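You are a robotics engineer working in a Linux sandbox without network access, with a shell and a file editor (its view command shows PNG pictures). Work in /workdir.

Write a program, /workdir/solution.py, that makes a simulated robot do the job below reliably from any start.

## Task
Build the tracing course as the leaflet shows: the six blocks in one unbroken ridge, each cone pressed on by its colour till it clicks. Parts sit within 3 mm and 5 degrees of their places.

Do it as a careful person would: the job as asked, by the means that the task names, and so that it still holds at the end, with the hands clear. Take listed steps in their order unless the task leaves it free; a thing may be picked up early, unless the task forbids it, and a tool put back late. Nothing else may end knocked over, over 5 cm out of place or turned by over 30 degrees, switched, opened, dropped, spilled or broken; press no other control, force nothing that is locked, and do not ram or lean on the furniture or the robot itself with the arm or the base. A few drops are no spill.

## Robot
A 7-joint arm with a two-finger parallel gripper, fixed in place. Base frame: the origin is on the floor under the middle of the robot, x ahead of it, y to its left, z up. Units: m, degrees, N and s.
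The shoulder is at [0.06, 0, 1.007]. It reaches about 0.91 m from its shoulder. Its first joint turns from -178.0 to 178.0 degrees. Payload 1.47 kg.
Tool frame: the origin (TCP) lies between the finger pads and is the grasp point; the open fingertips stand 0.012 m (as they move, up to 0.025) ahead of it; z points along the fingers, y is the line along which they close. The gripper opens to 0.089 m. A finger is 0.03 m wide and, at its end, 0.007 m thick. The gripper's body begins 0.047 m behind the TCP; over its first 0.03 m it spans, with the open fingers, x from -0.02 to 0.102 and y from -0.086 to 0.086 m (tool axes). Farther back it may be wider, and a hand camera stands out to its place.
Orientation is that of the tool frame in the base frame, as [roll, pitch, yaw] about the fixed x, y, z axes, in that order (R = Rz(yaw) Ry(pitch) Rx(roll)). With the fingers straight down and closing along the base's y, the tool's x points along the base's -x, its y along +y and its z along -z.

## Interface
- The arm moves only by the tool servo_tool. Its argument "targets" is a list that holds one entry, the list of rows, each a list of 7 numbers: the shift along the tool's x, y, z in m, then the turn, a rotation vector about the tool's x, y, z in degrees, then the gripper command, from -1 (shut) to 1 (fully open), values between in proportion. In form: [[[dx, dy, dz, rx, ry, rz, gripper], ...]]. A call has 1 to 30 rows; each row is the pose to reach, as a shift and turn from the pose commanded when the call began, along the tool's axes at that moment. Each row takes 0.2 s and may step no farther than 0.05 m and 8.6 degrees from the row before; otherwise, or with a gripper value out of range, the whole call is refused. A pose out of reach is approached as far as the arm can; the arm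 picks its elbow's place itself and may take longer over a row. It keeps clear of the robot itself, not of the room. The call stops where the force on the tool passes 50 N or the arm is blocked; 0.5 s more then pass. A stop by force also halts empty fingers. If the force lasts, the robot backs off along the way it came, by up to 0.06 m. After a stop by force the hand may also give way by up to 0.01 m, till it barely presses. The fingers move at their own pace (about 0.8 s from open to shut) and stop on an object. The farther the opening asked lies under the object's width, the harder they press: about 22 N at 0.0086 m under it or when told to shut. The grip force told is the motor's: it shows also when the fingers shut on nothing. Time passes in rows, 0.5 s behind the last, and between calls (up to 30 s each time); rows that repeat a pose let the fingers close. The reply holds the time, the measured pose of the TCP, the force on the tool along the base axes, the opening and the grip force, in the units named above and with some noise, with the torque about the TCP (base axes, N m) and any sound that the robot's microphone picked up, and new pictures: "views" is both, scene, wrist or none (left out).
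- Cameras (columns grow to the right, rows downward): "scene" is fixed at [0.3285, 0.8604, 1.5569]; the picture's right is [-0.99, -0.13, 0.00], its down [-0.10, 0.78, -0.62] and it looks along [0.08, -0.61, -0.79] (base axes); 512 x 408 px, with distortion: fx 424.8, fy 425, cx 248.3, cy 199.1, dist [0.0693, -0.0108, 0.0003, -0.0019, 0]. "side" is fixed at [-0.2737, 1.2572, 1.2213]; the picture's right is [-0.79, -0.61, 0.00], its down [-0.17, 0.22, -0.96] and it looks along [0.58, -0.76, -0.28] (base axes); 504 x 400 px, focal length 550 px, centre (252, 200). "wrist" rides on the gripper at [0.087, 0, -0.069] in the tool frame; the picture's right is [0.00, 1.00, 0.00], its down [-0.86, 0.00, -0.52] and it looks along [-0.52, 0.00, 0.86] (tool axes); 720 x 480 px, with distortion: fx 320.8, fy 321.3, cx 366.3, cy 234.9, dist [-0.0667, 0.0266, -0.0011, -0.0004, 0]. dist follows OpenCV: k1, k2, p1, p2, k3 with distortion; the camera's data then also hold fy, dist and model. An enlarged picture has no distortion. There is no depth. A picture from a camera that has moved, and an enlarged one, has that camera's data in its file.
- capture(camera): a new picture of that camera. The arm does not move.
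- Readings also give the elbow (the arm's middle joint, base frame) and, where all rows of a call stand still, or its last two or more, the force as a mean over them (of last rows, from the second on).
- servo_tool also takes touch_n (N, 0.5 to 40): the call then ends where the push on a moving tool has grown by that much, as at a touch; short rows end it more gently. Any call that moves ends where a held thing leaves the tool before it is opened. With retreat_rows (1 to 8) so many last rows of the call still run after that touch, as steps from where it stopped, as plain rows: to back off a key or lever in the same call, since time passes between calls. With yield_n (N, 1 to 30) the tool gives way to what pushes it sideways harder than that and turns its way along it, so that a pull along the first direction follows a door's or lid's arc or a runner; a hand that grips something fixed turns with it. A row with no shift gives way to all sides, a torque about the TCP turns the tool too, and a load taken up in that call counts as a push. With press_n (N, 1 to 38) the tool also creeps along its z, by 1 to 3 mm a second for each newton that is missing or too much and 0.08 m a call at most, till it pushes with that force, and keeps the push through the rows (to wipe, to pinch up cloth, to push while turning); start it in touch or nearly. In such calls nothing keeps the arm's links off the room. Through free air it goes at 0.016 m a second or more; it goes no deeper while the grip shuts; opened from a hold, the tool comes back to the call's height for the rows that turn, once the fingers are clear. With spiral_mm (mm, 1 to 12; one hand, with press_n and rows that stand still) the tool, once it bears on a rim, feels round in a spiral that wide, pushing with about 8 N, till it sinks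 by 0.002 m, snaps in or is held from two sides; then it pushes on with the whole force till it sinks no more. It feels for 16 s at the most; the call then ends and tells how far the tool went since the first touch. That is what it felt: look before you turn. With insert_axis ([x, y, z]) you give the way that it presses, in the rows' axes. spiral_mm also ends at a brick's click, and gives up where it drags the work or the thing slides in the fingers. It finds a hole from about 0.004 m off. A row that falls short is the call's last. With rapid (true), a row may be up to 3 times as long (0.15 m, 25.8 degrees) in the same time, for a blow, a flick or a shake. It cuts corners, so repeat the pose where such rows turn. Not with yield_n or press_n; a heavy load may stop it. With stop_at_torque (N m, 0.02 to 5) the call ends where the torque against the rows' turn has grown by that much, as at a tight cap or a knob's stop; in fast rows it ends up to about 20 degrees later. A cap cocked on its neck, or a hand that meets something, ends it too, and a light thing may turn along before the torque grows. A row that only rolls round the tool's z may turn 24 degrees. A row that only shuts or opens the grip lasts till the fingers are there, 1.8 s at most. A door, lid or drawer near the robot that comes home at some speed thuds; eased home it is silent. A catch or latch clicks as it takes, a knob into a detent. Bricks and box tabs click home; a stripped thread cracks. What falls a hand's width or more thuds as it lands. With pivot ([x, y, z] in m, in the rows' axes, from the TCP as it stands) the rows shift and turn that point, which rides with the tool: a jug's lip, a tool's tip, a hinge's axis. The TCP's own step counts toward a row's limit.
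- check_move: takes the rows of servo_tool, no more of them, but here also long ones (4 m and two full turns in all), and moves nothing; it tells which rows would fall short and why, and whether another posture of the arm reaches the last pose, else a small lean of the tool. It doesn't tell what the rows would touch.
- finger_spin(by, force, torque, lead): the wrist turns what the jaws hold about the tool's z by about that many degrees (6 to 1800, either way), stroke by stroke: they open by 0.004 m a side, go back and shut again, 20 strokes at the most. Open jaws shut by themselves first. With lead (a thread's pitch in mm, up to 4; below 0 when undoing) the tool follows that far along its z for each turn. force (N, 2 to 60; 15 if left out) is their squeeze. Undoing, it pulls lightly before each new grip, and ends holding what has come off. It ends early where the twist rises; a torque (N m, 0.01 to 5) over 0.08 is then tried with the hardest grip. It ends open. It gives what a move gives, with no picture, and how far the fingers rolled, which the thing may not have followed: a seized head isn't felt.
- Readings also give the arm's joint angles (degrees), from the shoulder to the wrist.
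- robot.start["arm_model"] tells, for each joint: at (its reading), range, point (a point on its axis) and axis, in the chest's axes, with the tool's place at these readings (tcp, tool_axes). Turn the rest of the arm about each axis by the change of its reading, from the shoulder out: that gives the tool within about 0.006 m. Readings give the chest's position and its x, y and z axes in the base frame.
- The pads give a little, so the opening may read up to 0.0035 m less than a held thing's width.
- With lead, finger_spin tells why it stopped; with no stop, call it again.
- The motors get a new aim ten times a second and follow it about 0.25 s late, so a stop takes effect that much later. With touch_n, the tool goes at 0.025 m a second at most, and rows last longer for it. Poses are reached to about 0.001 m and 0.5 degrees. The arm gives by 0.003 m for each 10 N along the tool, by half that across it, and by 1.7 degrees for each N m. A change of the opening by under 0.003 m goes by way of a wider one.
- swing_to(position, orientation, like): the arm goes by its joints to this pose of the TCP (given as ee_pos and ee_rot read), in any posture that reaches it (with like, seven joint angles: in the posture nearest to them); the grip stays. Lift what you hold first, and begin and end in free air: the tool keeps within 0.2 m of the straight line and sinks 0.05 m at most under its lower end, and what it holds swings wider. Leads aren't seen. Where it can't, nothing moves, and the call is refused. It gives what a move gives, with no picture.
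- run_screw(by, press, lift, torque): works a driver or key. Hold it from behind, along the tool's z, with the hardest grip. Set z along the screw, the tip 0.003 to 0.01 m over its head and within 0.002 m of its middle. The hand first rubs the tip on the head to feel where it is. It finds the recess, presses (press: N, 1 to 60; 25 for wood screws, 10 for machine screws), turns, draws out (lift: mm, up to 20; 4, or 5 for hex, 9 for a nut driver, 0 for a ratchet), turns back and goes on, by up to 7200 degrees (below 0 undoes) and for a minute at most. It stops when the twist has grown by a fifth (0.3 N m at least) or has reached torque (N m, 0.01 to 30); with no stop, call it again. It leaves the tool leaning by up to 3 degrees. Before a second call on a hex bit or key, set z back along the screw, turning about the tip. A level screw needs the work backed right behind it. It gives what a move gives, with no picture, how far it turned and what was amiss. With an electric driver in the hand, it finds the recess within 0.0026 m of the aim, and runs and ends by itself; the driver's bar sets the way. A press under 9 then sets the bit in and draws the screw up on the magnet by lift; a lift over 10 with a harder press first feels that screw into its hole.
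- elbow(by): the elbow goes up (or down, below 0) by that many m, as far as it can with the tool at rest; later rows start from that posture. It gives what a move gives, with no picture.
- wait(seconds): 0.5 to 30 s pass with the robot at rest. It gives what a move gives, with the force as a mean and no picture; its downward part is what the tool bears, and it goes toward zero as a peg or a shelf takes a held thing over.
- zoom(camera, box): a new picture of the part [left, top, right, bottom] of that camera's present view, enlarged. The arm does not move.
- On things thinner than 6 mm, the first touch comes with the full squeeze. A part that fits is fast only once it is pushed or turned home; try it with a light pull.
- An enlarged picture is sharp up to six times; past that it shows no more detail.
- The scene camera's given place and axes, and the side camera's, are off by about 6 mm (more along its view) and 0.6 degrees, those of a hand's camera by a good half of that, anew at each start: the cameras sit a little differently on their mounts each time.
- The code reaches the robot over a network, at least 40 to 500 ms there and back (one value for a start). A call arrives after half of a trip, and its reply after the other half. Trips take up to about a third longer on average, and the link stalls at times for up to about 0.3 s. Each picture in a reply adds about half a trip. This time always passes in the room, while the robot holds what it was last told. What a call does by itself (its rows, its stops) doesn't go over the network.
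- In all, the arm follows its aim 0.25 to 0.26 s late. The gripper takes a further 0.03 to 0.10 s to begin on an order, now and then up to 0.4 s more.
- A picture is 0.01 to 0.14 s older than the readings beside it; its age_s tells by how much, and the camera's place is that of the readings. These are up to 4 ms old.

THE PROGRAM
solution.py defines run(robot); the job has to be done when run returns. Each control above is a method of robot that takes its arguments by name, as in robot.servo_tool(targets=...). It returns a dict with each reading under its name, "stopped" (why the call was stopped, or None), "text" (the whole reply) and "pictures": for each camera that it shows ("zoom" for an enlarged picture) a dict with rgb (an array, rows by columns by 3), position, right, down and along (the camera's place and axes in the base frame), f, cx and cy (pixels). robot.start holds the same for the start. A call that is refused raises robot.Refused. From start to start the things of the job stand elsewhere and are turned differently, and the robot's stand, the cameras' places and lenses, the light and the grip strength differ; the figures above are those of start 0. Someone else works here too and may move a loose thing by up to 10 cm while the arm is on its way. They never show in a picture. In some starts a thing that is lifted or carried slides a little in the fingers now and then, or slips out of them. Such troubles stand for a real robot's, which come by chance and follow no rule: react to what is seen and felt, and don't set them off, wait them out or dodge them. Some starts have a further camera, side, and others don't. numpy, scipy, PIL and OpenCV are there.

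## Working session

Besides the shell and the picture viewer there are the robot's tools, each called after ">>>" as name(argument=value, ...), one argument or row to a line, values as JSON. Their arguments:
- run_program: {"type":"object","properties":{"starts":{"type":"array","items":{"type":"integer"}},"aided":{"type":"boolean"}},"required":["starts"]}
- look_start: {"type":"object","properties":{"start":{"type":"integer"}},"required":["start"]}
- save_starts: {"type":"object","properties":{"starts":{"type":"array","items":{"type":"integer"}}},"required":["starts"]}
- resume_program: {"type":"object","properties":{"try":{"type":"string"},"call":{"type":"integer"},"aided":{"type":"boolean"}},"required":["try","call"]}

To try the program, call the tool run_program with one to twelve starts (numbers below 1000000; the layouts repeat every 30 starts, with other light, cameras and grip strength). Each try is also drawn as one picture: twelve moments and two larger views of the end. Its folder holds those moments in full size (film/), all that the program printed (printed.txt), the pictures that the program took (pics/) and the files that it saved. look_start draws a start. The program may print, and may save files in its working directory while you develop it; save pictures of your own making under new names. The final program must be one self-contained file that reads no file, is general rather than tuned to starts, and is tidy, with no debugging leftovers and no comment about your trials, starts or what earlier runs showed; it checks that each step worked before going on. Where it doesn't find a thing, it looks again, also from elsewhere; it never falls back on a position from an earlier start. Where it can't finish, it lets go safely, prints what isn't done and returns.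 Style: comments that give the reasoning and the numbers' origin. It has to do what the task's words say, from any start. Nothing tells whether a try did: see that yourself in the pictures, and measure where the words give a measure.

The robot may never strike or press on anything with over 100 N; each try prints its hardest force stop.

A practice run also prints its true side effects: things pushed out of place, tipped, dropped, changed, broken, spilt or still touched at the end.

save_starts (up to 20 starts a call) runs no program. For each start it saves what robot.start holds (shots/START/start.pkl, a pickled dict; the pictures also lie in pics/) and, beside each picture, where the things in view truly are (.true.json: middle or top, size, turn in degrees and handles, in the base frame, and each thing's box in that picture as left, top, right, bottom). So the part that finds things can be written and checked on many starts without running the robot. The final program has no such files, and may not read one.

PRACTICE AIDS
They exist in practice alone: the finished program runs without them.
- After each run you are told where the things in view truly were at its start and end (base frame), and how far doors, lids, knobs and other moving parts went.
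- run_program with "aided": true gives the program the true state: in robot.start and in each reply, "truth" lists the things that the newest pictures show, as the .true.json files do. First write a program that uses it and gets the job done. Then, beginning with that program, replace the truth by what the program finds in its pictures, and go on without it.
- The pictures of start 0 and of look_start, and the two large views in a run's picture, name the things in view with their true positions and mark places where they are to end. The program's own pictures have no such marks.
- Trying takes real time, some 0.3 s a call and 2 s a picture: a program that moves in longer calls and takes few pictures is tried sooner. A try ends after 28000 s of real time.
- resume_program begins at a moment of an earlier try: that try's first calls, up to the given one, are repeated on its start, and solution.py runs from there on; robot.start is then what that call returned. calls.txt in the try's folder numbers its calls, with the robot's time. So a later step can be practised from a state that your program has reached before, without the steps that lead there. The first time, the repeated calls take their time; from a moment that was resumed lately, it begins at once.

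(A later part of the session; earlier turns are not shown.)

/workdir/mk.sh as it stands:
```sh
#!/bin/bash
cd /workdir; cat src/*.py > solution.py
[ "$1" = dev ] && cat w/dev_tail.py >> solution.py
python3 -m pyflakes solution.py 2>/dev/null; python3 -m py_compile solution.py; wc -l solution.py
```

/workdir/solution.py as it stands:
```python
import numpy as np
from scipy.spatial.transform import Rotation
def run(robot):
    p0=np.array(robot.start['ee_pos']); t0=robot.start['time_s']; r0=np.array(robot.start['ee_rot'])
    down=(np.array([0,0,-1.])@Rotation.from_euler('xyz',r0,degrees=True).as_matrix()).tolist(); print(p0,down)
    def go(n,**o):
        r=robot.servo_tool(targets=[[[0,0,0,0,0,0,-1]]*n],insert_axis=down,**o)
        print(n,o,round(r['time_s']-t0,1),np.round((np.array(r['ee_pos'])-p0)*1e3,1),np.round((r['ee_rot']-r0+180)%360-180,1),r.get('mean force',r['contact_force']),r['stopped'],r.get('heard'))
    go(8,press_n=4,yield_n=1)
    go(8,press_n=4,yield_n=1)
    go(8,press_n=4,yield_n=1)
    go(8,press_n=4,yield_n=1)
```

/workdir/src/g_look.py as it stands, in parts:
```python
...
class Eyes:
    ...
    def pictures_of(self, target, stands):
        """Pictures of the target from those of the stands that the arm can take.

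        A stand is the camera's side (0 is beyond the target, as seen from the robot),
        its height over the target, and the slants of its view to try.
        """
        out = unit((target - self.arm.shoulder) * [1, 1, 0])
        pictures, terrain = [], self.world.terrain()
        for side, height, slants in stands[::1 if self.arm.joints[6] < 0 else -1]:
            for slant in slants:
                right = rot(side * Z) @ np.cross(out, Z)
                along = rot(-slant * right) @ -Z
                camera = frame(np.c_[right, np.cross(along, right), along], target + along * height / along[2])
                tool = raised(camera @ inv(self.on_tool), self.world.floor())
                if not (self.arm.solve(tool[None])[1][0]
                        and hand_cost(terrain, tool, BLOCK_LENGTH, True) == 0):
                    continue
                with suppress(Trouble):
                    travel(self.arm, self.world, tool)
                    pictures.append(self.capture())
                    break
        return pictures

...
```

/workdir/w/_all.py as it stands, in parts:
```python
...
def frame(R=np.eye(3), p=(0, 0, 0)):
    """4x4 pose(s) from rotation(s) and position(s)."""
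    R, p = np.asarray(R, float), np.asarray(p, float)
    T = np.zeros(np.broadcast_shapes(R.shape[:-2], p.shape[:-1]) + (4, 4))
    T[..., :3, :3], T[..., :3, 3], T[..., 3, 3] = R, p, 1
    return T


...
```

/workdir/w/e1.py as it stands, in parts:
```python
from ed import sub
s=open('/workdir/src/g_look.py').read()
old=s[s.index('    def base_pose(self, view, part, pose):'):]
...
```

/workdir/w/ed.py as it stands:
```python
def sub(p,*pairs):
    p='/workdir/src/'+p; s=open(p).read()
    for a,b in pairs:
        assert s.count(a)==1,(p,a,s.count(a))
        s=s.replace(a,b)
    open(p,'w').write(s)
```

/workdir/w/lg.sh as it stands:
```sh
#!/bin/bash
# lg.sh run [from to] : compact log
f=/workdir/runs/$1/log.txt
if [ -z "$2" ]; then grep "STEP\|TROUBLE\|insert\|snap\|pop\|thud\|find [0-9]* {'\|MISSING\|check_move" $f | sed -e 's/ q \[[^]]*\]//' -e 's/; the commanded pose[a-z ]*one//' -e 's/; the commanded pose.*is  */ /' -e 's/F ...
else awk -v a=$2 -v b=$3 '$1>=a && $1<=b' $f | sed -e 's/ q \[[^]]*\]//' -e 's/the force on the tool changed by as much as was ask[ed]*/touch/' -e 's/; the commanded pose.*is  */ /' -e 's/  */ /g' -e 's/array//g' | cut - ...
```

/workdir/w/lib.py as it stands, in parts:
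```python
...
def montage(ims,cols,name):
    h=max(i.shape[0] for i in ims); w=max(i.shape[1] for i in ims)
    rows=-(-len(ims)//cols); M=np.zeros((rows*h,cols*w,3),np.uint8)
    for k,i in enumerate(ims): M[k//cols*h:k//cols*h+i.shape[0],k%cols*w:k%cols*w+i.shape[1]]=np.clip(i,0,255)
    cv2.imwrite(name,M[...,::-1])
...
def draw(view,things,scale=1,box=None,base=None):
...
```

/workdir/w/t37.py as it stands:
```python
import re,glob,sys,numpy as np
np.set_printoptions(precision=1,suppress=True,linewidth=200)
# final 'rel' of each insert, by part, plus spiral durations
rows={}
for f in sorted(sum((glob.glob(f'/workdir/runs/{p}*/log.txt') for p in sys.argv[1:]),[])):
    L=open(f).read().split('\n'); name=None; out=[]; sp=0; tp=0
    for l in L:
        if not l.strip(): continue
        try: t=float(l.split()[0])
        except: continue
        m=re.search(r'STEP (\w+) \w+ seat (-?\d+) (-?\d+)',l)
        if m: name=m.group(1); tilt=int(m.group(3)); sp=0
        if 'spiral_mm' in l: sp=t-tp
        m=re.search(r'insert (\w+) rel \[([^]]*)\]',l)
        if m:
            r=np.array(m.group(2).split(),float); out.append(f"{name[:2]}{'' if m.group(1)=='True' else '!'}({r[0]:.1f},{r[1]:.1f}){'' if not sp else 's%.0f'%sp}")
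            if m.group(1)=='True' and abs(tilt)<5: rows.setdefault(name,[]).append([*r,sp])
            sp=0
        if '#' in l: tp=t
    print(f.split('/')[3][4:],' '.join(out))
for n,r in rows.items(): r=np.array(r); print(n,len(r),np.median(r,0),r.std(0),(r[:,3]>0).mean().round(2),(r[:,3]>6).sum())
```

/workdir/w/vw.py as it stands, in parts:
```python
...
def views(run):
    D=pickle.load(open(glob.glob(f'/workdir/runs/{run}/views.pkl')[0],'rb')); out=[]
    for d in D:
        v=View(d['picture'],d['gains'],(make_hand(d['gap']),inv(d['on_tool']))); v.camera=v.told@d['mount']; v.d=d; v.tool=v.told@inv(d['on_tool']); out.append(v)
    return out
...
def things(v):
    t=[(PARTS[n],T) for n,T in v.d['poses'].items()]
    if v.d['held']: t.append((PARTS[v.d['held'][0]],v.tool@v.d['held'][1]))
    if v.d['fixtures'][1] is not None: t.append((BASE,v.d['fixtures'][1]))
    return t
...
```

```bash
cd /workdir/w && export OMP_NUM_THREADS=1 OPENBLAS_NUM_THREADS=1 && cat > t41.py <<'E'
from vw import *
V=views('022_start86')
for i in (18,19,20,24,25):
    t=V[i].d['truth']['hollow block']; print(i,V[i].d['t'],t['centre'],t.get('size'),t.get('tilt'),t.get('turn',t.get('yaw')))
montage([draw(V[i],things(V[i])) for i in (19,25)],2,'m.png')
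E
python3 t41.py
```

```text
18 206.9 [0.646, 0.2, 0.757] [0.034, 0.022, 0.05] 90 -63.0
19 219.0 [0.646, 0.2, 0.757] [0.034, 0.022, 0.05] 90 -63.0
20 255.3 [0.616, 0.108, 0.757] [0.034, 0.022, 0.05] 90 -32.0
24 255.3 [0.616, 0.108, 0.757] [0.034, 0.022, 0.05] 90 -32.0
25 275.8 [0.616, 0.108, 0.757] [0.034, 0.022, 0.05] 90 -32.0
```

View /workdir/w/m.png

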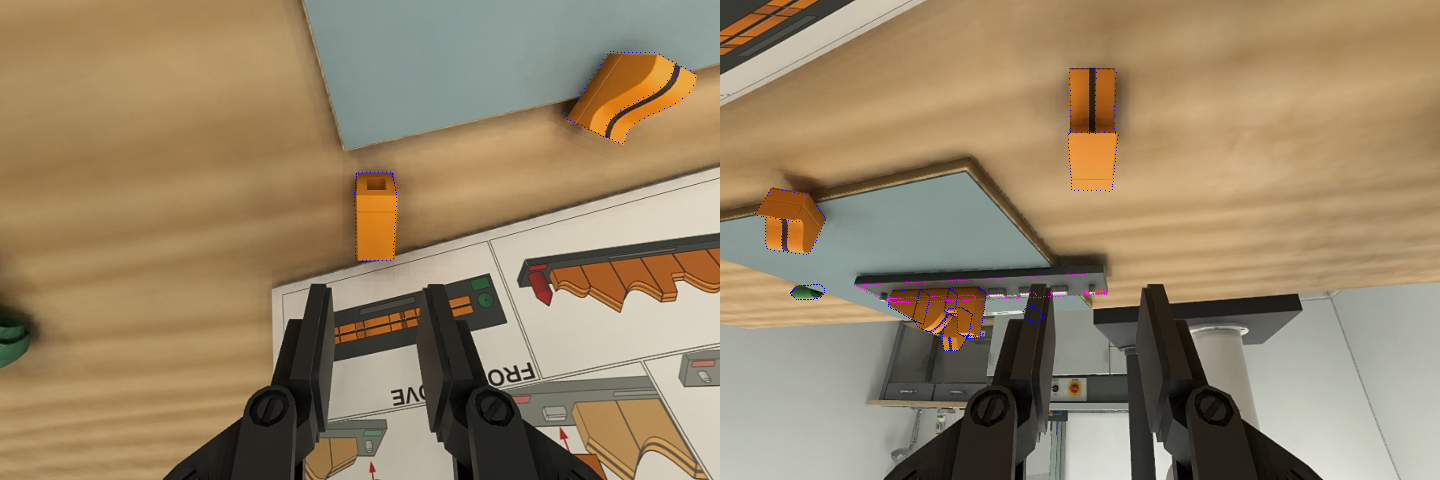

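```bash
cd /workdir/w && python3 - <<'E'
from ed import sub
sub('g_look.py',("""                camera = frame(np.c_[right, np.cross(along, right), along], target + along * height / along[2])
""","""                camera = frame(np.c_[right, np.cross(along, right), along],
                               target + along * height / along[2])
"""))
E
cd .. && ./mk.sh dev
```

```text
2052 solution.py
```

>>> run_program(
  starts=[91,92,93,94,95,96,97,98,99,70],
  aided=true,
)

```text
start 91: the program ran to its end; ended at 581 s after 321 calls; force stops 0; side effects: none; picture: runs/031_start91/film.png
truly, at the start (base frame, m): course base middle [0.497, 0.405, 0.763], turned -94.0 degrees; ramp block middle [0.34, 0.289, 0.769], turned -67.0 degrees; arch block middle [0.605, 0.439, 0.775], turned -86.0 degrees; step block middle [0.394, 0.619, 0.751], turned -65.0 degrees; hollow block middle [0.639, 0.317, 0.777], turned -57.0 degrees; peak block middle [0.364, 0.478, 0.781], turned 91.0 degrees; wave block middle [0.674, 0.362, 0.757], turned 91.0 degrees; start cone middle [0.564, 0.504, 0.774], turned 158.0 degrees; finish cone middle [0.346, 0.357, 0.774], turned 85.0 degrees
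truly, at the end (base frame, m): course base middle [0.497, 0.405, 0.763], turned -94.0 degrees; ramp block middle [0.504, 0.493, 0.781], turned -94.0 degrees; arch block middle [0.501, 0.458, 0.787], turned -94.0 degrees; step block middle [0.499, 0.423, 0.789], turned -94.0 degrees; hollow block middle [0.496, 0.388, 0.789], turned -94.0 degrees; peak block middle [0.494, 0.353, 0.793], turned -94.0 degrees; wave block middle [0.491, 0.318, 0.781], turned -94.0 degrees; start cone middle [0.507, 0.528, 0.786], turned -79.0 degrees; finish cone middle [0.488, 0.283, 0.786], turned 152.0 degrees; course kit board middle [0.497, 0.405, 0.746], turned -94.0 degrees
Looking again: the arm finds no way there.
All parts are in place.
t 581.0 cpu 58 steps 11

start 92: the program ran to its end; ended at 471 s after 239 calls; force stops 0; side effects: none; picture: runs/031_start92/film.png
truly, at the start (base frame, m): course base middle [0.477, 0.529, 0.762], turned 95.0 degrees; ramp block middle [0.424, 0.205, 0.757], turned 176.0 degrees; arch block middle [0.56, 0.457, 0.775], turned -80.0 degrees; step block middle [0.357, 0.545, 0.777], turned -82.0 degrees; hollow block middle [0.518, 0.207, 0.765], turned 161.0 degrees; peak block middle [0.386, 0.488, 0.781], turned -17.0 degrees; wave block middle [0.606, 0.292, 0.769], turned 112.0 degrees; start cone middle [0.579, 0.537, 0.774], turned 136.0 degrees; finish cone middle [0.31, 0.364, 0.774], turned 40.0 degrees
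truly, at the end (base frame, m): course base middle [0.477, 0.53, 0.762], turned 95.0 degrees; ramp block middle [0.484, 0.443, 0.781], turned 95.0 degrees; arch block middle [0.481, 0.477, 0.786], turned 96.0 degrees; step block middle [0.478, 0.512, 0.788], turned 95.0 degrees; hollow block middle [0.475, 0.547, 0.787], turned 95.0 degrees; peak block middle [0.472, 0.582, 0.791], turned 95.0 degrees; wave block middle [0.469, 0.617, 0.778], turned 95.0 degrees; start cone middle [0.487, 0.408, 0.786], turned 156.0 degrees; finish cone middle [0.466, 0.653, 0.783], turned -178.0 degrees; course kit board middle [0.456, 0.412, 0.746], turned -88.0 degrees
Looking again: stopped in row 11: the held thing left the tool; the commanded pose is now the measured one.
All parts are in place.
t 470.8 cpu 57 steps 9

start 93: the program ran to its end; ended at 405 s after 232 calls; force stops 0; side effects: none; picture: runs/031_start93/film.png
truly, at the start (base frame, m): course base middle [0.289, -0.36, 0.763], turned 178.0 degrees; ramp block middle [0.083, -0.337, 0.757], turned 60.0 degrees; arch block middle [0.327, -0.467, 0.775], turned -174.0 degrees; step block middle [0.356, -0.424, 0.777], turned -168.0 degrees; hollow block middle [0.174, -0.5, 0.777], turned 14.0 degrees; peak block middle [0.335, -0.254, 0.781], turned 4.0 degrees; wave block middle [0.253, -0.5, 0.769], turned 58.0 degrees; start cone middle [0.485, -0.456, 0.749], turned 78.0 degrees; finish cone middle [0.221, -0.224, 0.774], turned -17.0 degrees; course kit board middle [0.289, -0.36, 0.746], turned 178.0 degrees; yellow plug middle [0.677, -0.427, 0.746], turned -101.0 degrees; yellow plug middle [0.677, -0.462, 0.746], turned -132.0 degrees; red plug middle [0.677, -0.498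, 0.746], turned -174.0 degrees; red plug middle [0.677, -0.532, 0.746], turned -94.0 degrees
truly, at the end (base frame, m): course base middle [0.289, -0.36, 0.763], turned 178.0 degrees; ramp block middle [0.377, -0.364, 0.781], turned 178.0 degrees; arch block middle [0.342, -0.362, 0.787], turned 177.0 degrees; step block middle [0.307, -0.361, 0.789], turned 177.0 degrees; hollow block middle [0.272, -0.359, 0.789], turned 178.0 degrees; peak block middle [0.237, -0.358, 0.793], turned 178.0 degrees; wave block middle [0.202, -0.356, 0.781], turned 178.0 degrees; start cone middle [0.412, -0.365, 0.786], turned -36.0 degrees; finish cone middle [0.166, -0.355, 0.786], turned -144.0 degrees; course kit board middle [0.289, -0.36, 0.746], turned 178.0 degrees; course leaflet middle [0.335, -0.649, 0.873], turned -176.0 degrees
All parts are in place.
t 405.2 cpu 44 steps 9

start 94: the program ran to its end; ended at 503 s after 260 calls; force stops 0; side effects: none; picture: runs/031_start94/film.png
truly, at the start (base frame, m): course base middle [0.35, -0.35, 0.763], turned -180.0 degrees; ramp block middle [0.159, -0.312, 0.751], turned -93.0 degrees; arch block middle [0.392, -0.455, 0.775], turned -172.0 degrees; step block middle [0.572, -0.335, 0.751], turned 131.0 degrees; hollow block middle [0.162, -0.487, 0.77], turned 177.0 degrees; peak block middle [0.392, -0.242, 0.781], turned 6.0 degrees; wave block middle [0.254, -0.492, 0.769], turned -60.0 degrees; start cone middle [0.459, -0.438, 0.774], turned 97.0 degrees; finish cone middle [0.316, -0.2, 0.774], turned 0.0 degrees; course kit board middle [0.35, -0.35, 0.746], turned -180.0 degrees; course leaflet middle [0.428, -0.655, 0.873], turned -175.0 degrees
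truly, at the end (base frame, m): course base middle [0.35, -0.35, 0.763], turned -180.0 degrees; ramp block middle [0.438, -0.35, 0.781], turned -180.0 degrees; arch block middle [0.403, -0.35, 0.787], turned -180.0 degrees; step block middle [0.368, -0.35, 0.789], turned -180.0 degrees; hollow block middle [0.333, -0.35, 0.789], turned 180.0 degrees; peak block middle [0.298, -0.35, 0.793], turned 180.0 degrees; wave block middle [0.263, -0.35, 0.781], turned 180.0 degrees; start cone middle [0.473, -0.35, 0.786], turned 147.0 degrees; finish cone middle [0.227, -0.35, 0.786], turned -28.0 degrees; course kit board middle [0.35, -0.35, 0.746], turned -180.0 degrees; course leaflet middle [0.428, -0.655, 0.873], turned -175.0 degrees
All parts are in place.
t 502.7 cpu 57 steps 10

start 95: the program ran to its end; ended at 445 s after 250 calls; force stops 0; side effects: none; picture: runs/031_start95/film.png
truly, at the start (base frame, m): course base middle [0.573, -0.348, 0.762], turned 5.0 degrees; ramp block middle [0.302, -0.299, 0.751], turned -83.0 degrees; arch block middle [0.542, -0.455, 0.775], turned -172.0 degrees; step block middle [0.662, -0.247, 0.777], turned 178.0 degrees; hollow block middle [0.296, -0.463, 0.765], turned 157.0 degrees; peak block middle [0.528, -0.173, 0.769], turned 155.0 degrees; wave block middle [0.422, -0.455, 0.769], turned 25.0 degrees; start cone middle [0.635, -0.528, 0.749], turned 1.0 degrees; finish cone middle [0.422, -0.211, 0.774], turned -134.0 degrees; green t-shirt middle [-0.043, -0.54, 0.765]; course kit board middle [0.5, -0.35, 0.746], turned -180.0 degrees
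truly, at the end (base frame, m): course base middle [0.573, -0.348, 0.762], turned 5.0 degrees; ramp block middle [0.486, -0.356, 0.781], turned 5.0 degrees; arch block middle [0.521, -0.353, 0.786], turned 5.0 degrees; step block middle [0.556, -0.35, 0.788], turned 5.0 degrees; hollow block middle [0.591, -0.347, 0.788], turned 5.0 degrees; peak block middle [0.626, -0.343, 0.791], turned 5.0 degrees; wave block middle [0.66, -0.34, 0.779], turned 5.0 degrees; start cone middle [0.451, -0.359, 0.786], turned 17.0 degrees; finish cone middle [0.696, -0.336, 0.784], turned -176.0 degrees; course kit board middle [0.5, -0.35, 0.746], turned 180.0 degrees
All parts are in place.
t 444.9 cpu 45 steps 10

start 96: the program ran to its end; ended at 448 s after 266 calls; force stops 0; side effects: none; picture: runs/031_start96/film.png
truly, at the start (base frame, m): course base middle [0.356, -0.353, 0.763], turned -180.0 degrees; ramp block middle [0.152, -0.306, 0.751], turned -90.0 degrees; arch block middle [0.398, -0.458, 0.775], turned -172.0 degrees; step block middle [0.492, -0.175, 0.751], turned -76.0 degrees; hollow block middle [0.134, -0.392, 0.765], turned -144.0 degrees; peak block middle [0.442, -0.252, 0.781], turned -82.0 degrees; wave block middle [0.295, -0.489, 0.769], turned -104.0 degrees; start cone middle [0.479, -0.451, 0.774], turned -101.0 degrees; finish cone middle [0.336, -0.271, 0.774], turned -163.0 degrees; course kit board middle [0.356, -0.353, 0.746], turned -180.0 degrees; yellow plug middle [0.727, -0.427, 0.746], turned -101.0 degrees; course leaflet middle [0.338, -0.66, 0.873], turned 180.0 degrees; yellow plug middle [0.727, -0.462, 0.746], turned -132.0 degrees; red plug middle [0.727, -0.498, 0.746], turned -174.0 degrees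; red plug middle [0.727, -0.532, 0.746], turned -94.0 degrees
truly, at the end (base frame, m): course base middle [0.356, -0.353, 0.763], turned -180.0 degrees; ramp block middle [0.443, -0.353, 0.781], turned -180.0 degrees; arch block middle [0.408, -0.353, 0.787], turned -180.0 degrees; step block middle [0.373, -0.353, 0.789], turned -180.0 degrees; hollow block middle [0.338, -0.353, 0.789], turned -180.0 degrees; peak block middle [0.303, -0.353, 0.793], turned -180.0 degrees; wave block middle [0.268, -0.353, 0.781], turned -180.0 degrees; start cone middle [0.479, -0.353, 0.786], turned -58.0 degrees; finish cone middle [0.233, -0.354, 0.786], turned 157.0 degrees; course kit board middle [0.356, -0.353, 0.746], turned -180.0 degrees; course leaflet middle [0.338, -0.66, 0.873], turned 180.0 degrees
All parts are in place.
t 447.6 cpu 49 steps 11

start 97: the program ran to its end; ended at 393 s after 223 calls; force stops 0; side effects: none; picture: runs/031_start97/film.png
truly, at the start (base frame, m): course base middle [0.474, 0.256, 0.761], turned -85.0 degrees; ramp block middle [0.342, 0.281, 0.769], turned -44.0 degrees; arch block middle [0.598, 0.45, 0.775], turned -81.0 degrees; step block middle [0.415, 0.565, 0.777], turned 15.0 degrees; hollow block middle [0.566, 0.29, 0.777], turned -34.0 degrees; peak block middle [0.311, 0.497, 0.773], turned 161.0 degrees; wave block middle [0.6, 0.366, 0.769], turned -93.0 degrees; start cone middle [0.521, 0.52, 0.774], turned 61.0 degrees; finish cone middle [0.357, 0.357, 0.774], turned 94.0 degrees; course kit board middle [0.494, 0.405, 0.746], turned -89.0 degrees
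truly, at the end (base frame, m): course base middle [0.474, 0.256, 0.761], turned -85.0 degrees; ramp block middle [0.466, 0.343, 0.781], turned -85.0 degrees; arch block middle [0.47, 0.308, 0.786], turned -85.0 degrees; step block middle [0.472, 0.273, 0.787], turned -85.0 degrees; hollow block middle [0.475, 0.238, 0.787], turned -85.0 degrees; peak block middle [0.478, 0.203, 0.79], turned -85.0 degrees; wave block middle [0.481, 0.168, 0.778], turned -84.0 degrees; start cone middle [0.464, 0.378, 0.786], turned 144.0 degrees; finish cone middle [0.484, 0.133, 0.782], turned 93.0 degrees; course kit board middle [0.494, 0.406, 0.746], turned -89.0 degrees; course leaflet middle [0.811, 0.403, 0.873], turned -85.0 degrees
All parts are in place.
t 392.5 cpu 51 steps 8

start 98: the program ran to its end; ended at 448 s after 241 calls; force stops 0; side effects: none; picture: runs/031_start98/film.png
truly, at the start (base frame, m): course base middle [0.437, -0.328, 0.762], turned 9.0 degrees; ramp block middle [0.287, -0.174, 0.757], turned -91.0 degrees; arch block middle [0.392, -0.455, 0.775], turned -172.0 degrees; step block middle [0.462, -0.224, 0.777], turned 58.0 degrees; hollow block middle [0.259, -0.397, 0.777], turned 61.0 degrees; peak block middle [0.375, -0.203, 0.781], turned 113.0 degrees; wave block middle [0.331, -0.53, 0.751], turned -26.0 degrees; start cone middle [0.509, -0.43, 0.774], turned -25.0 degrees; finish cone middle [0.322, -0.206, 0.774], turned -170.0 degrees; green t-shirt middle [-0.193, -0.54, 0.765]
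truly, at the end (base frame, m): course base middle [0.437, -0.328, 0.762], turned 9.0 degrees; ramp block middle [0.351, -0.342, 0.781], turned 10.0 degrees; arch block middle [0.386, -0.337, 0.786], turned 9.0 degrees; step block middle [0.42, -0.331, 0.788], turned 9.0 degrees; hollow block middle [0.455, -0.326, 0.788], turned 9.0 degrees; peak block middle [0.489, -0.32, 0.791], turned 9.0 degrees; wave block middle [0.524, -0.315, 0.779], turned 9.0 degrees; start cone middle [0.316, -0.347, 0.786], turned -159.0 degrees; finish cone middle [0.559, -0.309, 0.784], turned -2.0 degrees; course kit board middle [0.35, -0.35, 0.746], turned 180.0 degrees
All parts are in place.
t 447.1 cpu 45 steps 10

start 99: the program ran to its end; ended at 435 s after 212 calls; force stops 0; side effects: none; picture: runs/031_start99/film.png
truly, at the start (base frame, m): course base middle [0.457, 0.415, 0.763], turned -76.0 degrees; ramp block middle [0.349, 0.235, 0.757], turned 171.0 degrees; arch block middle [0.563, 0.496, 0.775], turned -83.0 degrees; step block middle [0.355, 0.578, 0.777], turned -97.0 degrees; hollow block middle [0.603, 0.339, 0.777], turned 7.0 degrees; peak block middle [0.253, 0.494, 0.757], turned -170.0 degrees; wave block middle [0.601, 0.416, 0.769], turned -103.0 degrees; start cone middle [0.491, 0.585, 0.774], turned -146.0 degrees; finish cone middle [0.278, 0.385, 0.762], turned -27.0 degrees; green t-shirt middle [0.64, -0.093, 0.765]
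truly, at the end (base frame, m): course base middle [0.457, 0.415, 0.763], turned -76.0 degrees; ramp block middle [0.435, 0.5, 0.781], turned -75.0 degrees; arch block middle [0.444, 0.465, 0.787], turned -75.0 degrees; step block middle [0.453, 0.432, 0.789], turned -75.0 degrees; hollow block middle [0.462, 0.398, 0.789], turned -75.0 degrees; peak block middle [0.47, 0.364, 0.793], turned -76.0 degrees; wave block middle [0.479, 0.33, 0.781], turned -75.0 degrees; start cone middle [0.426, 0.534, 0.786], turned -65.0 degrees; finish cone middle [0.487, 0.296, 0.786], turned 65.0 degrees; course kit board middle [0.458, 0.456, 0.746], turned -91.0 degrees; course leaflet middle [0.734, 0.483, 0.873], turned -90.0 degrees
All parts are in place.
t 434.2 cpu 42 steps 8

start 70: the program ran to its end; ended at 439 s after 262 calls; force stops 0; side effects: none; picture: runs/031_start70/film.png
truly, at the start (base frame, m): course base middle [0.306, -0.349, 0.761], turned 161.0 degrees; ramp block middle [0.262, -0.21, 0.757], turned -14.0 degrees; arch block middle [0.521, -0.442, 0.775], turned -169.0 degrees; step block middle [0.618, -0.216, 0.777], turned -81.0 degrees; hollow block middle [0.341, -0.497, 0.777], turned -143.0 degrees; peak block middle [0.488, -0.299, 0.781], turned -61.0 degrees; wave block middle [0.423, -0.473, 0.769], turned -77.0 degrees; start cone middle [0.54, -0.48, 0.774], turned 34.0 degrees; finish cone middle [0.38, -0.178, 0.762], turned -29.0 degrees; course kit board middle [0.473, -0.339, 0.746], turned -177.0 degrees; course leaflet middle [0.488, -0.634, 0.873], turned 179.0 degrees
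truly, at the end (base frame, m): course base middle [0.305, -0.349, 0.761], turned 161.0 degrees; ramp block middle [0.387, -0.377, 0.785], turned 161.0 degrees; arch block middle [0.353, -0.366, 0.788], turned 161.0 degrees; step block middle [0.32, -0.355, 0.788], turned 161.0 degrees; hollow block middle [0.287, -0.343, 0.785], turned 161.0 degrees; peak block middle [0.254, -0.332, 0.787], turned 161.0 degrees; wave block middle [0.222, -0.32, 0.772], turned 161.0 degrees; start cone middle [0.42, -0.389, 0.792], turned -151.0 degrees; finish cone middle [0.188, -0.309, 0.775], turned 29.0 degrees; course kit board middle [0.473, -0.34, 0.746], turned -177.0 degrees; course leaflet middle [0.488, -0.634, 0.873], turned 179.0 degrees
Looking again: the ramp block does not sit right.
All parts are in place.
t 438.8 cpu 61 steps 9
```

```bash
cd /workdir && export OMP_NUM_THREADS=1 OPENBLAS_NUM_THREADS=1; python3 w/t37.py 031; for r in 91 70; do echo == $r; ./w/lg.sh 031_start$r; done
```

```text
start70 ra(1.4,0.1) ra(-0.1,-0.5) ar(0.3,-0.4) st(0.3,-0.0) ho(0.4,0.1) pe(0.4,-0.1) wa(0.8,-0.3) gr(-0.4,0.8) re(-0.1,-0.1)
start91 ra(-2.1,0.6) ar(-0.3,0.2) st(-1.0,0.2) ho(-0.3,0.3) pe(-0.1,0.7) wa(-0.2,0.5) gr(0.0,-0.1)s3 re(1.6,-0.7)s3
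start92 ra(-2.1,-1.0)s4 ar(0.2,-0.9) st(-0.5,-0.8) ho(0.0,-1.0) pe(0.3,-0.6) wa(0.1,-1.1)s4 gr(0.1,0.1) re(0.3,1.4)s6
start93 ra(0.1,-0.2) ar(0.2,-0.4) st(-0.7,-0.3) ho(0.2,-0.8) pe(-0.3,-0.1) wa(0.8,-0.1) gr(3.2,-0.3)s4 re(0.3,0.7)
start94 ra(0.1,0.2) ar(0.6,0.1) st(-0.5,0.2) ho(0.2,0.0) pe(0.7,0.1) wa(0.5,0.2) gr(-1.4,0.7)s4 re(0.2,0.4)
start95 ra(-1.5,1.4) ar(0.4,1.0)s3 st(0.5,1.1) ho(0.7,1.3)s3 pe(0.9,-0.1) wa(0.2,1.0) gr(0.2,0.2) re(0.3,-1.4)s5
start96 ra(0.3,-0.0) ar(1.2,-0.2) st(0.7,-0.2) ho(1.7,-0.4) pe(0.4,0.0) wa(-1.1,-0.5) gr(-0.8,-0.8) re(0.8,0.0)
start97 ra(0.1,0.2) ar(1.3,0.7) st(0.7,0.8) ho(1.0,0.2) pe(1.3,0.6) wa(1.1,0.7) gr(-0.2,0.7) re(-1.7,-0.0)
start98 ra(-0.8,1.3)s3 ar(0.1,0.5) st(-0.9,0.5) ho(-0.4,0.7)s3 pe(-0.8,0.9) wa(-0.6,0.6) gr(0.1,-0.1) re(1.4,-1.0)s5
start99 ra(-1.7,-0.9)s5 ar(-0.6,-0.5) st(-1.1,-0.1)s5 ho(0.0,-0.2) pe(-0.9,-0.5) wa(-1.1,-0.5) gr(0.7,-1.0) re(2.2,0.8)s4
ramp 10 [-0.4  0.2 -0.3  0. ] [1.1 0.8 1.4 1.9] 0.3 0
arch 10 [ 0.2 -0.1  1.   0. ] [0.6 0.6 0.9 1. ] 0.1 0
step 10 [-0.5  0.1 -0.4  0. ] [0.7 0.5 0.7 1.4] 0.1 0
hollow 10 [0.2 0.1 0.4 0. ] [0.6 0.6 0.8 1.3] 0.2 0
peak 8 [0.4 0.1 0.1 0. ] [0.6 0.4 0.6 0. ] 0.0 0
green 5 [-0.4  0.7 -0.4  0. ] [0.5 0.6 0.8 1.5] 0.2 0
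red 7 [ 0.8  0.  -0.8  0. ] [1.2 0.6 1.8 2. ] 0.43 0
wave 7 [0.2 0.2 0.3 0. ] [0.8 0.6 0.3 0. ] 0.0 0
== 91
 27.7 find 5 {'ramp': (1.62, 0.71), 'arch': (1.5, 0.49), 'step': (0.84, 0.8), 'holl': (1.25, 0.78), 'peak': (1.56, 0.7), 'wave': (1.36, 0.34), 'gree': (0.53, 1.16), 'red ': (0.76, 1.76)} cpu 14
 27.7 STEP ramp block seat 0 0 22
 80.8 insert True rel [-2.1 0.6 -1.4] [0.3 0.4 0. ]
 83.7 STEP arch block seat 0 0 22
 112.5 insert True rel [-0.3 0.2 0.1] [ 0.1 0.2 -0.1]
 115.8 STEP step block park 10 10 34
 148.0 STEP step block park -40 50 34
 179.8 STEP step block seat 0 0 22
 224.4 insert True rel [-1. 0.2 -1.5] [-0.2 -0.4 0. ]
 227.5 STEP hollow block seat 0 0 22
 276.2 insert True rel [-0.3 0.3 -0.3] [0.1 0.2 0.1]
 279.1 STEP peak block seat 0 0 22
 323.6 insert True rel [-0.1 0.7 1.2] [ 0.4 -0. -0.1]
 326.3 STEP wave block seat 10 10 22
 375.4 insert True rel [-0.2 0.5 0.2] [ 0.5 -0.2 0. ]
 378.1 STEP green cone seat 0 0 19
 410.1 TROUBLE the arm finds no way there
 468.9 find 5 {'gree': (0.56, 1.31), 'red ': (0.74, 1.74)} cpu 1
 468.9 STEP green cone seat 10 10 19
 508.7 #277 servo 3 {'press_n': 4, 'spiral_mm': 3} [507.2 533.5 799. ] stopped in row 3: it sank and bears again, or is held from two sides; snap
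 508.7 insert True rel [ 0. -0.1 -1.3] [-0.1 0.2 0.1]
 511.6 STEP red cone seat 0 0 19
 552.3 #299 servo 3 {'press_n': 4, 'spiral_mm': 3} [487.8 275.5 798. ] stopped in row 3: it sank and bears again, or is held from two sides; snap
 552.3 insert True rel [ 1.6 -0.7 -1.6] [0.2 0.1 0. ]
== 70
 24.2 find 5 {'ramp': (1.57, 1.05), 'arch': (1.55, 0.65), 'step': (1.29, 1.12), 'holl': (1.16, 0.79), 'peak': (1.4, 0.76), 'wave': (1.55, 0.4), 'gree': (0.59, 1.59), 'red ': (0.69, 1.0)} cpu 13
 24.2 STEP ramp block seat 0 -4 22
 76.1 insert True rel [1.4 0.1 3.1] [ 0.3 -0.1 0.1]
 78.7 TROUBLE the ramp block does not sit right
 104.8 find 5 {'ramp': (1.52, 0.97), 'arch': (1.61, 0.71), 'step': (1.28, 1.02), 'holl': (1.29, 0.77), 'peak': (1.46, 0.69), 'wave': (1.4, 0.23), 'gree': (0.59, 1.59), 'red ': (0.64, 1.23)} cpu 12
 139.3 find 8 {'ramp': (1.52, 1.24)} cpu 2
 139.3 STEP ramp block seat -14 6 22
 166.0 insert True rel [-0.1 -0.5 -1.9] [-0.3 -0.3 0.2]
 168.7 STEP arch block seat 0 -4 22
 196.4 insert True rel [ 0.3 -0.4 -0.7] [ 0. 0.1 -0.1]
 199.1 STEP step block seat 0 -4 22
 230.3 insert True rel [ 0.3 -0. -0.4] [-0.1 -0.1 0.2]
 233.1 STEP hollow block seat 0 -4 22
 263.7 insert True rel [0.4 0.1 0.1] [ 0.5 0.1 -0.1]
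 266.4 STEP peak block seat 0 -4 22
 299.9 insert True rel [ 0.4 -0.1 0. ] [ 0.1 0.1 -0. ]
 302.7 STEP wave block seat 10 6 22
 333.3 insert True rel [ 0.8 -0.3 0.8] [-0. -0.2 0.1]
 336.1 STEP green cone seat 0 4 19
 367.9 #217 servo 20 {'touch_n': 3} [ 423.1 -390.4 801.8] L 19 0 miss [ 0. -0.7 1.1] 0.3 snap
 367.9 insert True rel [-0.4 0.8 -1.9] [ 0.3 0. -0.1]
 370.6 STEP red cone seat 10 6 19
 409.4 #239 servo 20 {'press_n': 4, 'yield_n': 1} [ 181.1 -307.5 790.4] L 0 0 miss [ 0.7 0.1 -8.4] 0.1 snap
 409.4 insert True rel [-0.1 -0.1 -0.6] [-0.1 -0.1 0.1]
```

```bash
cd /workdir && awk '$1>=378 && $1<=445' runs/031_start91/log.txt | cut -c1-330; echo; ./w/lg.sh 031_start70 60 80; sed -n '/^def travel/,/^def /p' src/e_plan.py
```

```text
 378.1 #206 servo 4  [490.4 316.9 868.1] F [-0.6 -0.3 -1.5] gap 0.0323 q [-84 -54 104 100  45  75 103] L 56 0 miss [0.4 0.2 0.5] 0.0  
 378.1    view 32
 378.1    judge base 3 0.64
 378.1    base [ 0.2 -0.   0.2] [ 0.3 -0.1 -0.2]
 378.1    judge wave block 1 1.27
 378.1    confirm wave block moved [-0.4  0.2  0. ] [0.1 0.  0.4] err [-1.  -0.5  0.2] tilt 0/0
 378.1 STEP green cone seat 0 0 19
 380.1 #208 servo 2  [490.3 316.9 867.8] F [-0.1 -0.2  0.1] gap 0.0285 q [-84 -54 104 100  45  75 103] L 0 0 miss [-0.1  0.  -0.3] 0.0  
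 382.1 #209 elbow 0 {'by': 0.3} [490.5 317.6 868.6] F [-0.9 -0.6  0.6] gap 0.0285 q [-131  -23  169  103   -3   61  134]   
 387.0 #211 servo 20  [ 396.5  327.7 1140.1] F [-1.   0.  -0.3] gap 0.0285 q [-91   0 135  88   0  92   0] L 288 138 miss [ 0.1 -0.5 -0.7] 0.2  
 387.9 #212 elbow 0 {'by': 0.3} [ 396.5  327.7 1140.2] F [-0.6 -0.9  0.2] gap 0.0285 q [-91   0 135  88   0  92   0]   
 388.9 #213 elbow 0 {'by': 0.3} [ 396.5  327.7 1140.1] F [-0.1 -0.1 -0.4] gap 0.0285 q [-91   0 135  88   0  92   0]   
 392.4 #214 swing 0  [ 396.3  327.6 1140.9] F [ 0.2 -0.4  1.8] gap 0.0285 q [-90   0 134  88   0  92   0]   
 397.6 #216 servo 21  [578.8 467.9 891.7] F [ 1.3 -0.4 -0.3] gap 0.0285 q [-120  -66  121   44   58   90  108] L 339 128 miss [0.8 1.  0.2] 0.2  
 398.8 #217 servo 2  [563.  491.9 864.5] F [-0.4 -0.2  0.3] gap 0.0285 q [-115  -70  119   43   55   87  117] L 38 8 miss [-0.7  0.6 -0.8] 0.2  
 400.3 #218 elbow 0 {'by': 0.3} [562.2 493.2 866.2] F [ 0.   0.1 -0.3] gap 0.0285 q [-127  -60  160   45   18   78  127]   
 400.3    view 33
 400.3    judge green cone 1 0.55
 400.3    confirm green cone moved [ 0.3  0.6 -0.2] [ 0.9  0.  -3.3] err [-0.3 -0.5 -0.6] tilt 1/0
 403.2 #220 servo 10 {'touch_n': 4} [563.8 489.9 826.8] F [-0.6 -0.5  1.1] gap 0.0285 q [-123  -61  151   51   27   72  126] L 38 4 miss [ 0.5 -1.4 -1.4] 0.2  
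 405.4 #221 servo 8 {'touch_n': 4} [564.5 491.3 801.3] F [ 0.  -0.3 -0.8] gap 0.0285 q [-123  -63  151   51   28   70  125] L 27 0 miss [1.2 0.  1.1] 0.2  
 407.1 #222 servo 5 {'touch_n': 4} [563.2 491.2 790.3] F [ 0.   0.3 -0.8] gap 0.0285 q [-122  -63  151   54   29   68  125] L 11 0 miss [-0.1 -0.1  0.1] 0.4  
 408.5 #223 servo 2  [563.2 491.2 790.4] F [ 0.1 -0.2  0. ] gap 0.0187 q [-122  -63  151   54   29   68  125] L 0 0 miss [0.  0.  0.1] 0.0  
 410.1 #224 servo 4  [562.2 490.9 841.3] F [ 0.6 -0.7 -0.3] gap 0.0187 q [-122  -60  149   52   29   73  125] L 52 0 miss [-0.8 -0.3 -1.1] 0.1  
 410.1 TROUBLE the arm finds no way there
 411.6 #225 servo 2  [561.8 491.7 844.8] F [-0.8 -0.1 -0.6] gap 0.0187 q [-121  -60  149   51   29   74  125] L 3 0 miss [-0.4  0.8  0.4] 0.1  
 418.3 #227 servo 28  [397.1 327.7 834.9] F [ 0.1  0.6 -0.2] gap 0.0187 q [-106  -13  150  127    9   43   -7] L 233 136 miss [ 0.8 -0.5  0.4] 0.1  
 424.9 #229 servo 28  [563.1 490.8 843.5] F [ 0.3 -0.4  0.3] gap 0.0187 q [-116  -65  132   49   44   79  121] L 233 136 miss [-0.2 -0.4  0.7] 0.2  
 424.9    view 34
 424.9    judge green cone 55 0.77
 424.9    held (array([ 0. , -0.3,  0. ]), array([ 0.1,  0.1, -0. ]), 'err [-0.2  0.2 -0.6] tilt 1/0')
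 427.0 #231 servo 5 {'touch_n': 4} [563.2 491.6 833.2] F [-0.1  0.7  0.4] gap 0.0187 q [-116  -66  132   50   45   78  120] L 10 0 miss [ 0.1  0.5 -0.2] 0.3  
 429.2 #232 servo 8 {'touch_n': 4} [562.6 490.1 805.6] F [-0.7  0.1 -0.8] gap 0.0187 q [-116  -68  132   51   46   76  120] L 28 0 miss [-0.4 -1.   0.2] 0.6  
 430.8 #233 servo 5 {'touch_n': 4} [562.9 491.1 794.4] F [ 0.1  0.  -0.2] gap 0.0187 q [-115  -68  133   52   46   74  119] L 10 1 miss [-0.1 -0.  -1. ] 0.3  
 433.0 #234 servo 30 {'touch_n': 2} [563.6 491.7 790.2] F [-0.3  0.   0.5] gap 0.0187 q [-115  -69  133   52   47   74  119]  stopped in row 8: the force on the tool changed by as much as was aske 
 434.3 #235 servo 2  [563.7 491.6 790.2] F [ 0.3 -0.4 -0.1] gap 0.0284 q [-115  -69  133   52   47   74  119] L 0 0 miss [ 0.1 -0.1  0. ] 0.0  
 435.9 #236 servo 5  [564.4 489.9 866.2] F [0.3 0.3 1.1] gap 0.0289 q [-117  -65  130   46   46   82  121] L 76 0 miss [ 0.4 -1.7  0.5] 0.1  
 437.4 #237 servo 2  [564.2 490.1 866.4] F [0.2 0.1 0. ] gap 0.0 q [-117  -65  130   46   46   82  121] L 0 0 miss [-0.2  0.2  0.2] 0.1  
 438.9 #238 elbow 0 {'by': 0.3} [563.9 490.1 866.2] F [-0.1 -0.4 -0.3] gap 0.0 q [-124  -59  151   48   26   77  126]   
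 444.5 #240 servo 22  [ 363.6  352.4 1248. ] F [-0.6  0.3  0.5] gap 0.0 q [-58  17 123  82 -18  92  33] L 453 121 miss [-0.8  1.8 -0.7] 0.3  

 63.1 #31 servo 22 [ 368.5 -361.2 848.5] F [ 0.8 0.5 -0.3] gap 0.0221 L 190 167 miss [-0.8 -0.2 -0.4] 0.2 
 64.5 #32 servo 4 [ 380.4 -376.3 849.8] F [ 0. -0.2 -0.7] gap 0.0221 L 20 18 miss [-0.6 0.2 -0.2] 0.3 
 64.5 view 6
 64.5 judge ramp block 55 1.36
 64.5 held (([-0.9, 0.1, 0.9]), ([-0.2, -0.4, 0. ]), 'err [ 0.4 0.1 -0.7] tilt 5/5')
 64.5 judge base 3 0.53
 64.5 base [0.2 0.6 0.3] [-0.1 0. 0.1]
 66.7 #34 servo 6 {'touch_n': 4} [ 379.5 -375.6 832.2] F [1. 0.2 0.3] gap 0.0221 L 18 1 miss [0.5 0.4 0.1] 0.5 
 68.3 #35 servo 5 {'touch_n': 4} [ 380. -376.1 822.2] F [ 0.4 -0.1 -0.5] gap 0.0221 L 10 0 miss [ 0.9 -0.4 0.1] 0.2 
 68.3 view 7
 68.3 judge ramp block 55 1.33
 68.3 held (([ 0. , 0. , -0.1]), ([-0.1, -0.1, 0. ]), 'err [ 1.9 0.2 -0.3] tilt 5/5')
 68.3 judge base 3 0.60
 68.3 base [0.2 0.3 0.1] [-0. -0. -0.]
 72.3 #37 servo 20 {'touch_n': 3} [ 379.1 -376. 809. ] F [-0.8 0.5 0. ] gap 0.0221 stopped in row 16: touch 
 74.5 #38 servo 8 {'press_n': 5} [ 379.4 -376.2 808.9] F [-1.4 1.6 4.4] gap 0.0221 L 0 0 miss [ 0.3 -0.2 -0.1] 0.1 
 76.1 #39 servo 5 {'press_n': 1} [ 378.7 -375.3 809.1] F [-0.2 0.2 1.3] gap 0.0221 L 0 0 miss [-0.7 0.9 0.2] 0.1 
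 76.1 insert True rel [1.4 0.1 3.1] [ 0.3 -0.1 0.1]
 77.3 #40 servo 2 [ 378.8 -375.5 808.9] F [ 0.3 0.3 -0.2] gap 0.0319 L 0 0 miss [ 0.1 -0.2 -0.2] 0.0 
 78.7 #41 servo 4 [ 379. -376.4 867.3] F [0.3 0.5 0.4] gap 0.0319 L 58 0 miss [0.6 0.2 0.1] 0.2 
 78.7 view 8
 78.7 judge base 3 0.57
 78.7 base [-0.2 0.1 -0.1] [-0.1 -0. -0. ]
 78.7 judge ramp block 1 1.03
 78.7 confirm ramp block moved [-2.5 1.8 0.2] [ 2.3 -1.8 -0.2] err [ 6. -1.6 -3.3] tilt 7/24
 78.7 TROUBLE the ramp block does not sit right
def travel(arm, world, goal, load=NO_LOAD):
    """Bring the hand to over the goal, in a posture that can go down to it.

    A load goes no higher than the things under it need: a part that falls far can
    bounce off the bench. So the posture is put in order while the hand is empty.
    """
    is_empty = not len(load)
    terrain, floor = world.terrain(), world.floor() if is_empty else world.bench
    start, hover = (raised(tool, floor, load, None if is_empty else terrain) for tool in (arm.pose, goal))
    descent = line(hover, goal, 20 * MM)

    def try_way(end, then=(), twist=np.inf, straight=False):
        way = crossing(arm, terrain, end, floor, load, straight)
        postures = arm.follow([*way, *then], arm.joints)
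        if (postures is None or abs(postures[len(way) - 1, 2]) > twist
                or not arm_clear(arm, terrain, postures).all() or not arm.can_follow([*way, *then])):
            return False
        arm.run(way)
        if is_empty:
            arm.lift_elbow()
        return abs(arm.joints[2]) < twist

    # The way round leads by an upright pose 0.47 m out: there the upper arm stands
    # upright too, and the hand is well short of the leaflet.
    out = unit((goal[:3, 3] - arm.shoulder) * [1, 1, 0])
    home = frame(np.c_[out, np.cross(out, Z), -Z], [*(arm.shoulder + 0.47 * out)[:2], world.bench])
    arm.rise(start)
    if is_empty:
        arm.lift_elbow()
        # With its third joint past 90 degrees, the upper arm is on the way to turning over.
        if try_way(hover, descent, twist=85):
            return
        home = shifted(home, 0.4 * Z)       # a swing untwists the arm, but may sink by 50 mm
        if not try_way(home):
            arm.rise(raised(arm.pose, world.bench + OVER_ALL + 50 * MM))
        arm.lift_elbow()
        arm.swing_to(home)
    elif try_way(hover, descent, straight=True) or try_way(hover, descent):
        return
    else:
        try_way(raised(home, floor, load, terrain))
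    if not try_way(hover, descent):
        arm.failures.append(goal)
        raise Trouble('the arm finds no way there')


# ---------------------------------------------------------------- choosing grasps

REGRASP = 2.5           # the cost of setting a part down and taking it anew


class Grasps:
    """All ways to hold a part: the tool's pose in its frame, the width, and a cost."""

    def __init__(self, part, with_pinches):
        poses, widths, costs = [], [], []
        holds = part.holds + part.pinches * with_pinches
        for hold, side, tilt in itertools.product(holds, (1, -1), range(0, 360, 10)):
            if part.is_cone and side < 0 and not hold.axis[2]:      # its spins cover that
                continue
            z = rot(tilt * hold.axis) @ (X if hold.axis[2] else -Z)
            R = np.c_[np.cross(side * hold.axis, z), side * hold.axis, z]
            x, y, depth = (hold.cells @ R).T
            # The middle of the pads' ends, across and along the fingers. The part
            # stays 6 mm short of the palm.
            tip = finger_tip(hold.width)
            deepest = min((part.corners @ z).min() + tip + 41 * MM, depth.max() + 14 * MM)
            ends = grid((x.min() + x.max()) / 2 + np.arange(-18, 19, 2) * MM, y[:1],
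                        np.arange(depth.min() + 5 * MM, deepest, 2 * MM))
            under = ((abs(x - ends[:, :1]) < PAD_WIDTH / 2 - MM) & (depth < ends[:, 2:] - MM)
                     & (depth > ends[:, 2:] - PAD_LENGTH))
            count = under.sum(1)
            middle = under @ hold.cells / np.maximum(count, 1)[:, None]
            lopsided = norm(middle - part.centre) + abs(middle @ R[:, 0] - ends[:, 0])
            cost = (hold.cost + 2 * np.maximum(0, 1 - count / hold.ample)
                    + 0.5 * (1 - count / len(hold.cells)) + lopsided / (30 * MM))
            good = count >= hold.least
            poses.append(frame(R, (ends[good] - Z * tip) @ R.T))
            widths.append(np.full(good.sum(), hold.width))
            costs.append(cost[good])
        self.poses, self.widths, self.costs = map(np.concatenate, (poses, widths, costs))


class Station:
    """A place for a part, and what it costs to hold it there, by spin and grasp.

    The costs begin as cheap lower bounds; check() makes some of them exact. With no
    arm, reach is not asked for.
    """

    def __init__(self, part, grasps, pose, terrain, arm=None, floor=0.0, is_seat=False):
        self.grasps, self.terrain, self.arm = grasps, terrain, arm
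        self.lift = Z * (floor - apply(pose, part.corners)[:, 2].min())
        self.poses = pose @ (part.spins if arm else part.spins[:1])
        along = np.einsum('kab,nb->kna', self.poses[:, :3, :3], grasps.poses[:, :3, 2])
        tilt = angle(along, -Z)
        self.cost = np.where(tilt < 72, (tilt / (25 if is_seat else 50)) ** 2, np.inf)
        self.checked = np.full(len(grasps.costs), arm is None)
        if arm:
            wrist = apply(self.poses, grasps.poses[:, :3, 3]) - arm.wrist_back * along
            self.cost[norm(wrist - arm.shoulder) > arm.wrist_reach] = np.inf
        if is_seat:
            # Best with the fingers closing across the row and the camera over its free end.
            axes = np.einsum('kb,nbc->knc', part.spins[:, 0, :3], grasps.poses[:, :3, :2])
            free_end = -1 if part.colour == 'green' else 1
            self.cost += 0.6 * abs(axes[..., 1]) + 0.2 * (1 - free_end * axes[..., 0]) + 0.3 * (tilt > 8)
        self.base_cost = self.cost.copy()
        self.rate(np.arange(len(grasps.costs)), False)

    def rate(self, indices, fine):
        for width in np.unique(self.grasps.widths[indices]):
            some = indices[self.grasps.widths[indices] == width]
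            pairs = np.argwhere(np.isfinite(self.cost[:, some]))
            for batch in np.array_split(pairs, len(pairs) // (40 if fine else 1000) + 1):   # to spare memory
                spin, at = batch[:, 0], some[batch[:, 1]]
                tools = self.poses[spin] @ self.grasps.poses[at]
                cost = self.base_cost[spin, at] + hand_cost(self.terrain, tools, width, fine)
                self.cost[spin, at] = np.maximum(self.cost[spin, at], cost)

    def check(self, indices):
        indices = indices[~self.checked[indices]]
        self.checked[indices] = True
        self.rate(indices, True)
        spin, at = np.nonzero(np.isfinite(self.cost[:, indices]))
        if len(at):
            tools = self.poses[spin] @ self.grasps.poses[indices[at]]
            # With 8 mm of reach to spare, for what a closer look will correct.
            farther = shifted(tools, 8 * MM * unit(tools[:, :3, 3] - self.arm.shoulder))
            joints, low = self.arm.solve(farther)
            lifted, high = self.arm.solve(shifted(farther, self.lift), joints, steps=8)
            good = (low & high & arm_clear(self.arm, self.terrain, joints)
                    & arm_clear(self.arm, self.terrain, lifted) & ~self.arm.failed_at(tools))
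            good &= self.arm.strain(lifted) < 1
            self.cost[spin, indices[at]] += np.where(good, self.arm.strain(joints), np.inf)

    def pose_for(self, grasp):
        """The part's pose here, spun as suits that grasp best."""
        return self.poses[self.cost[:, grasp].argmin()]


def best_grasp(stations, extra=0.0, slack=0.25):
```

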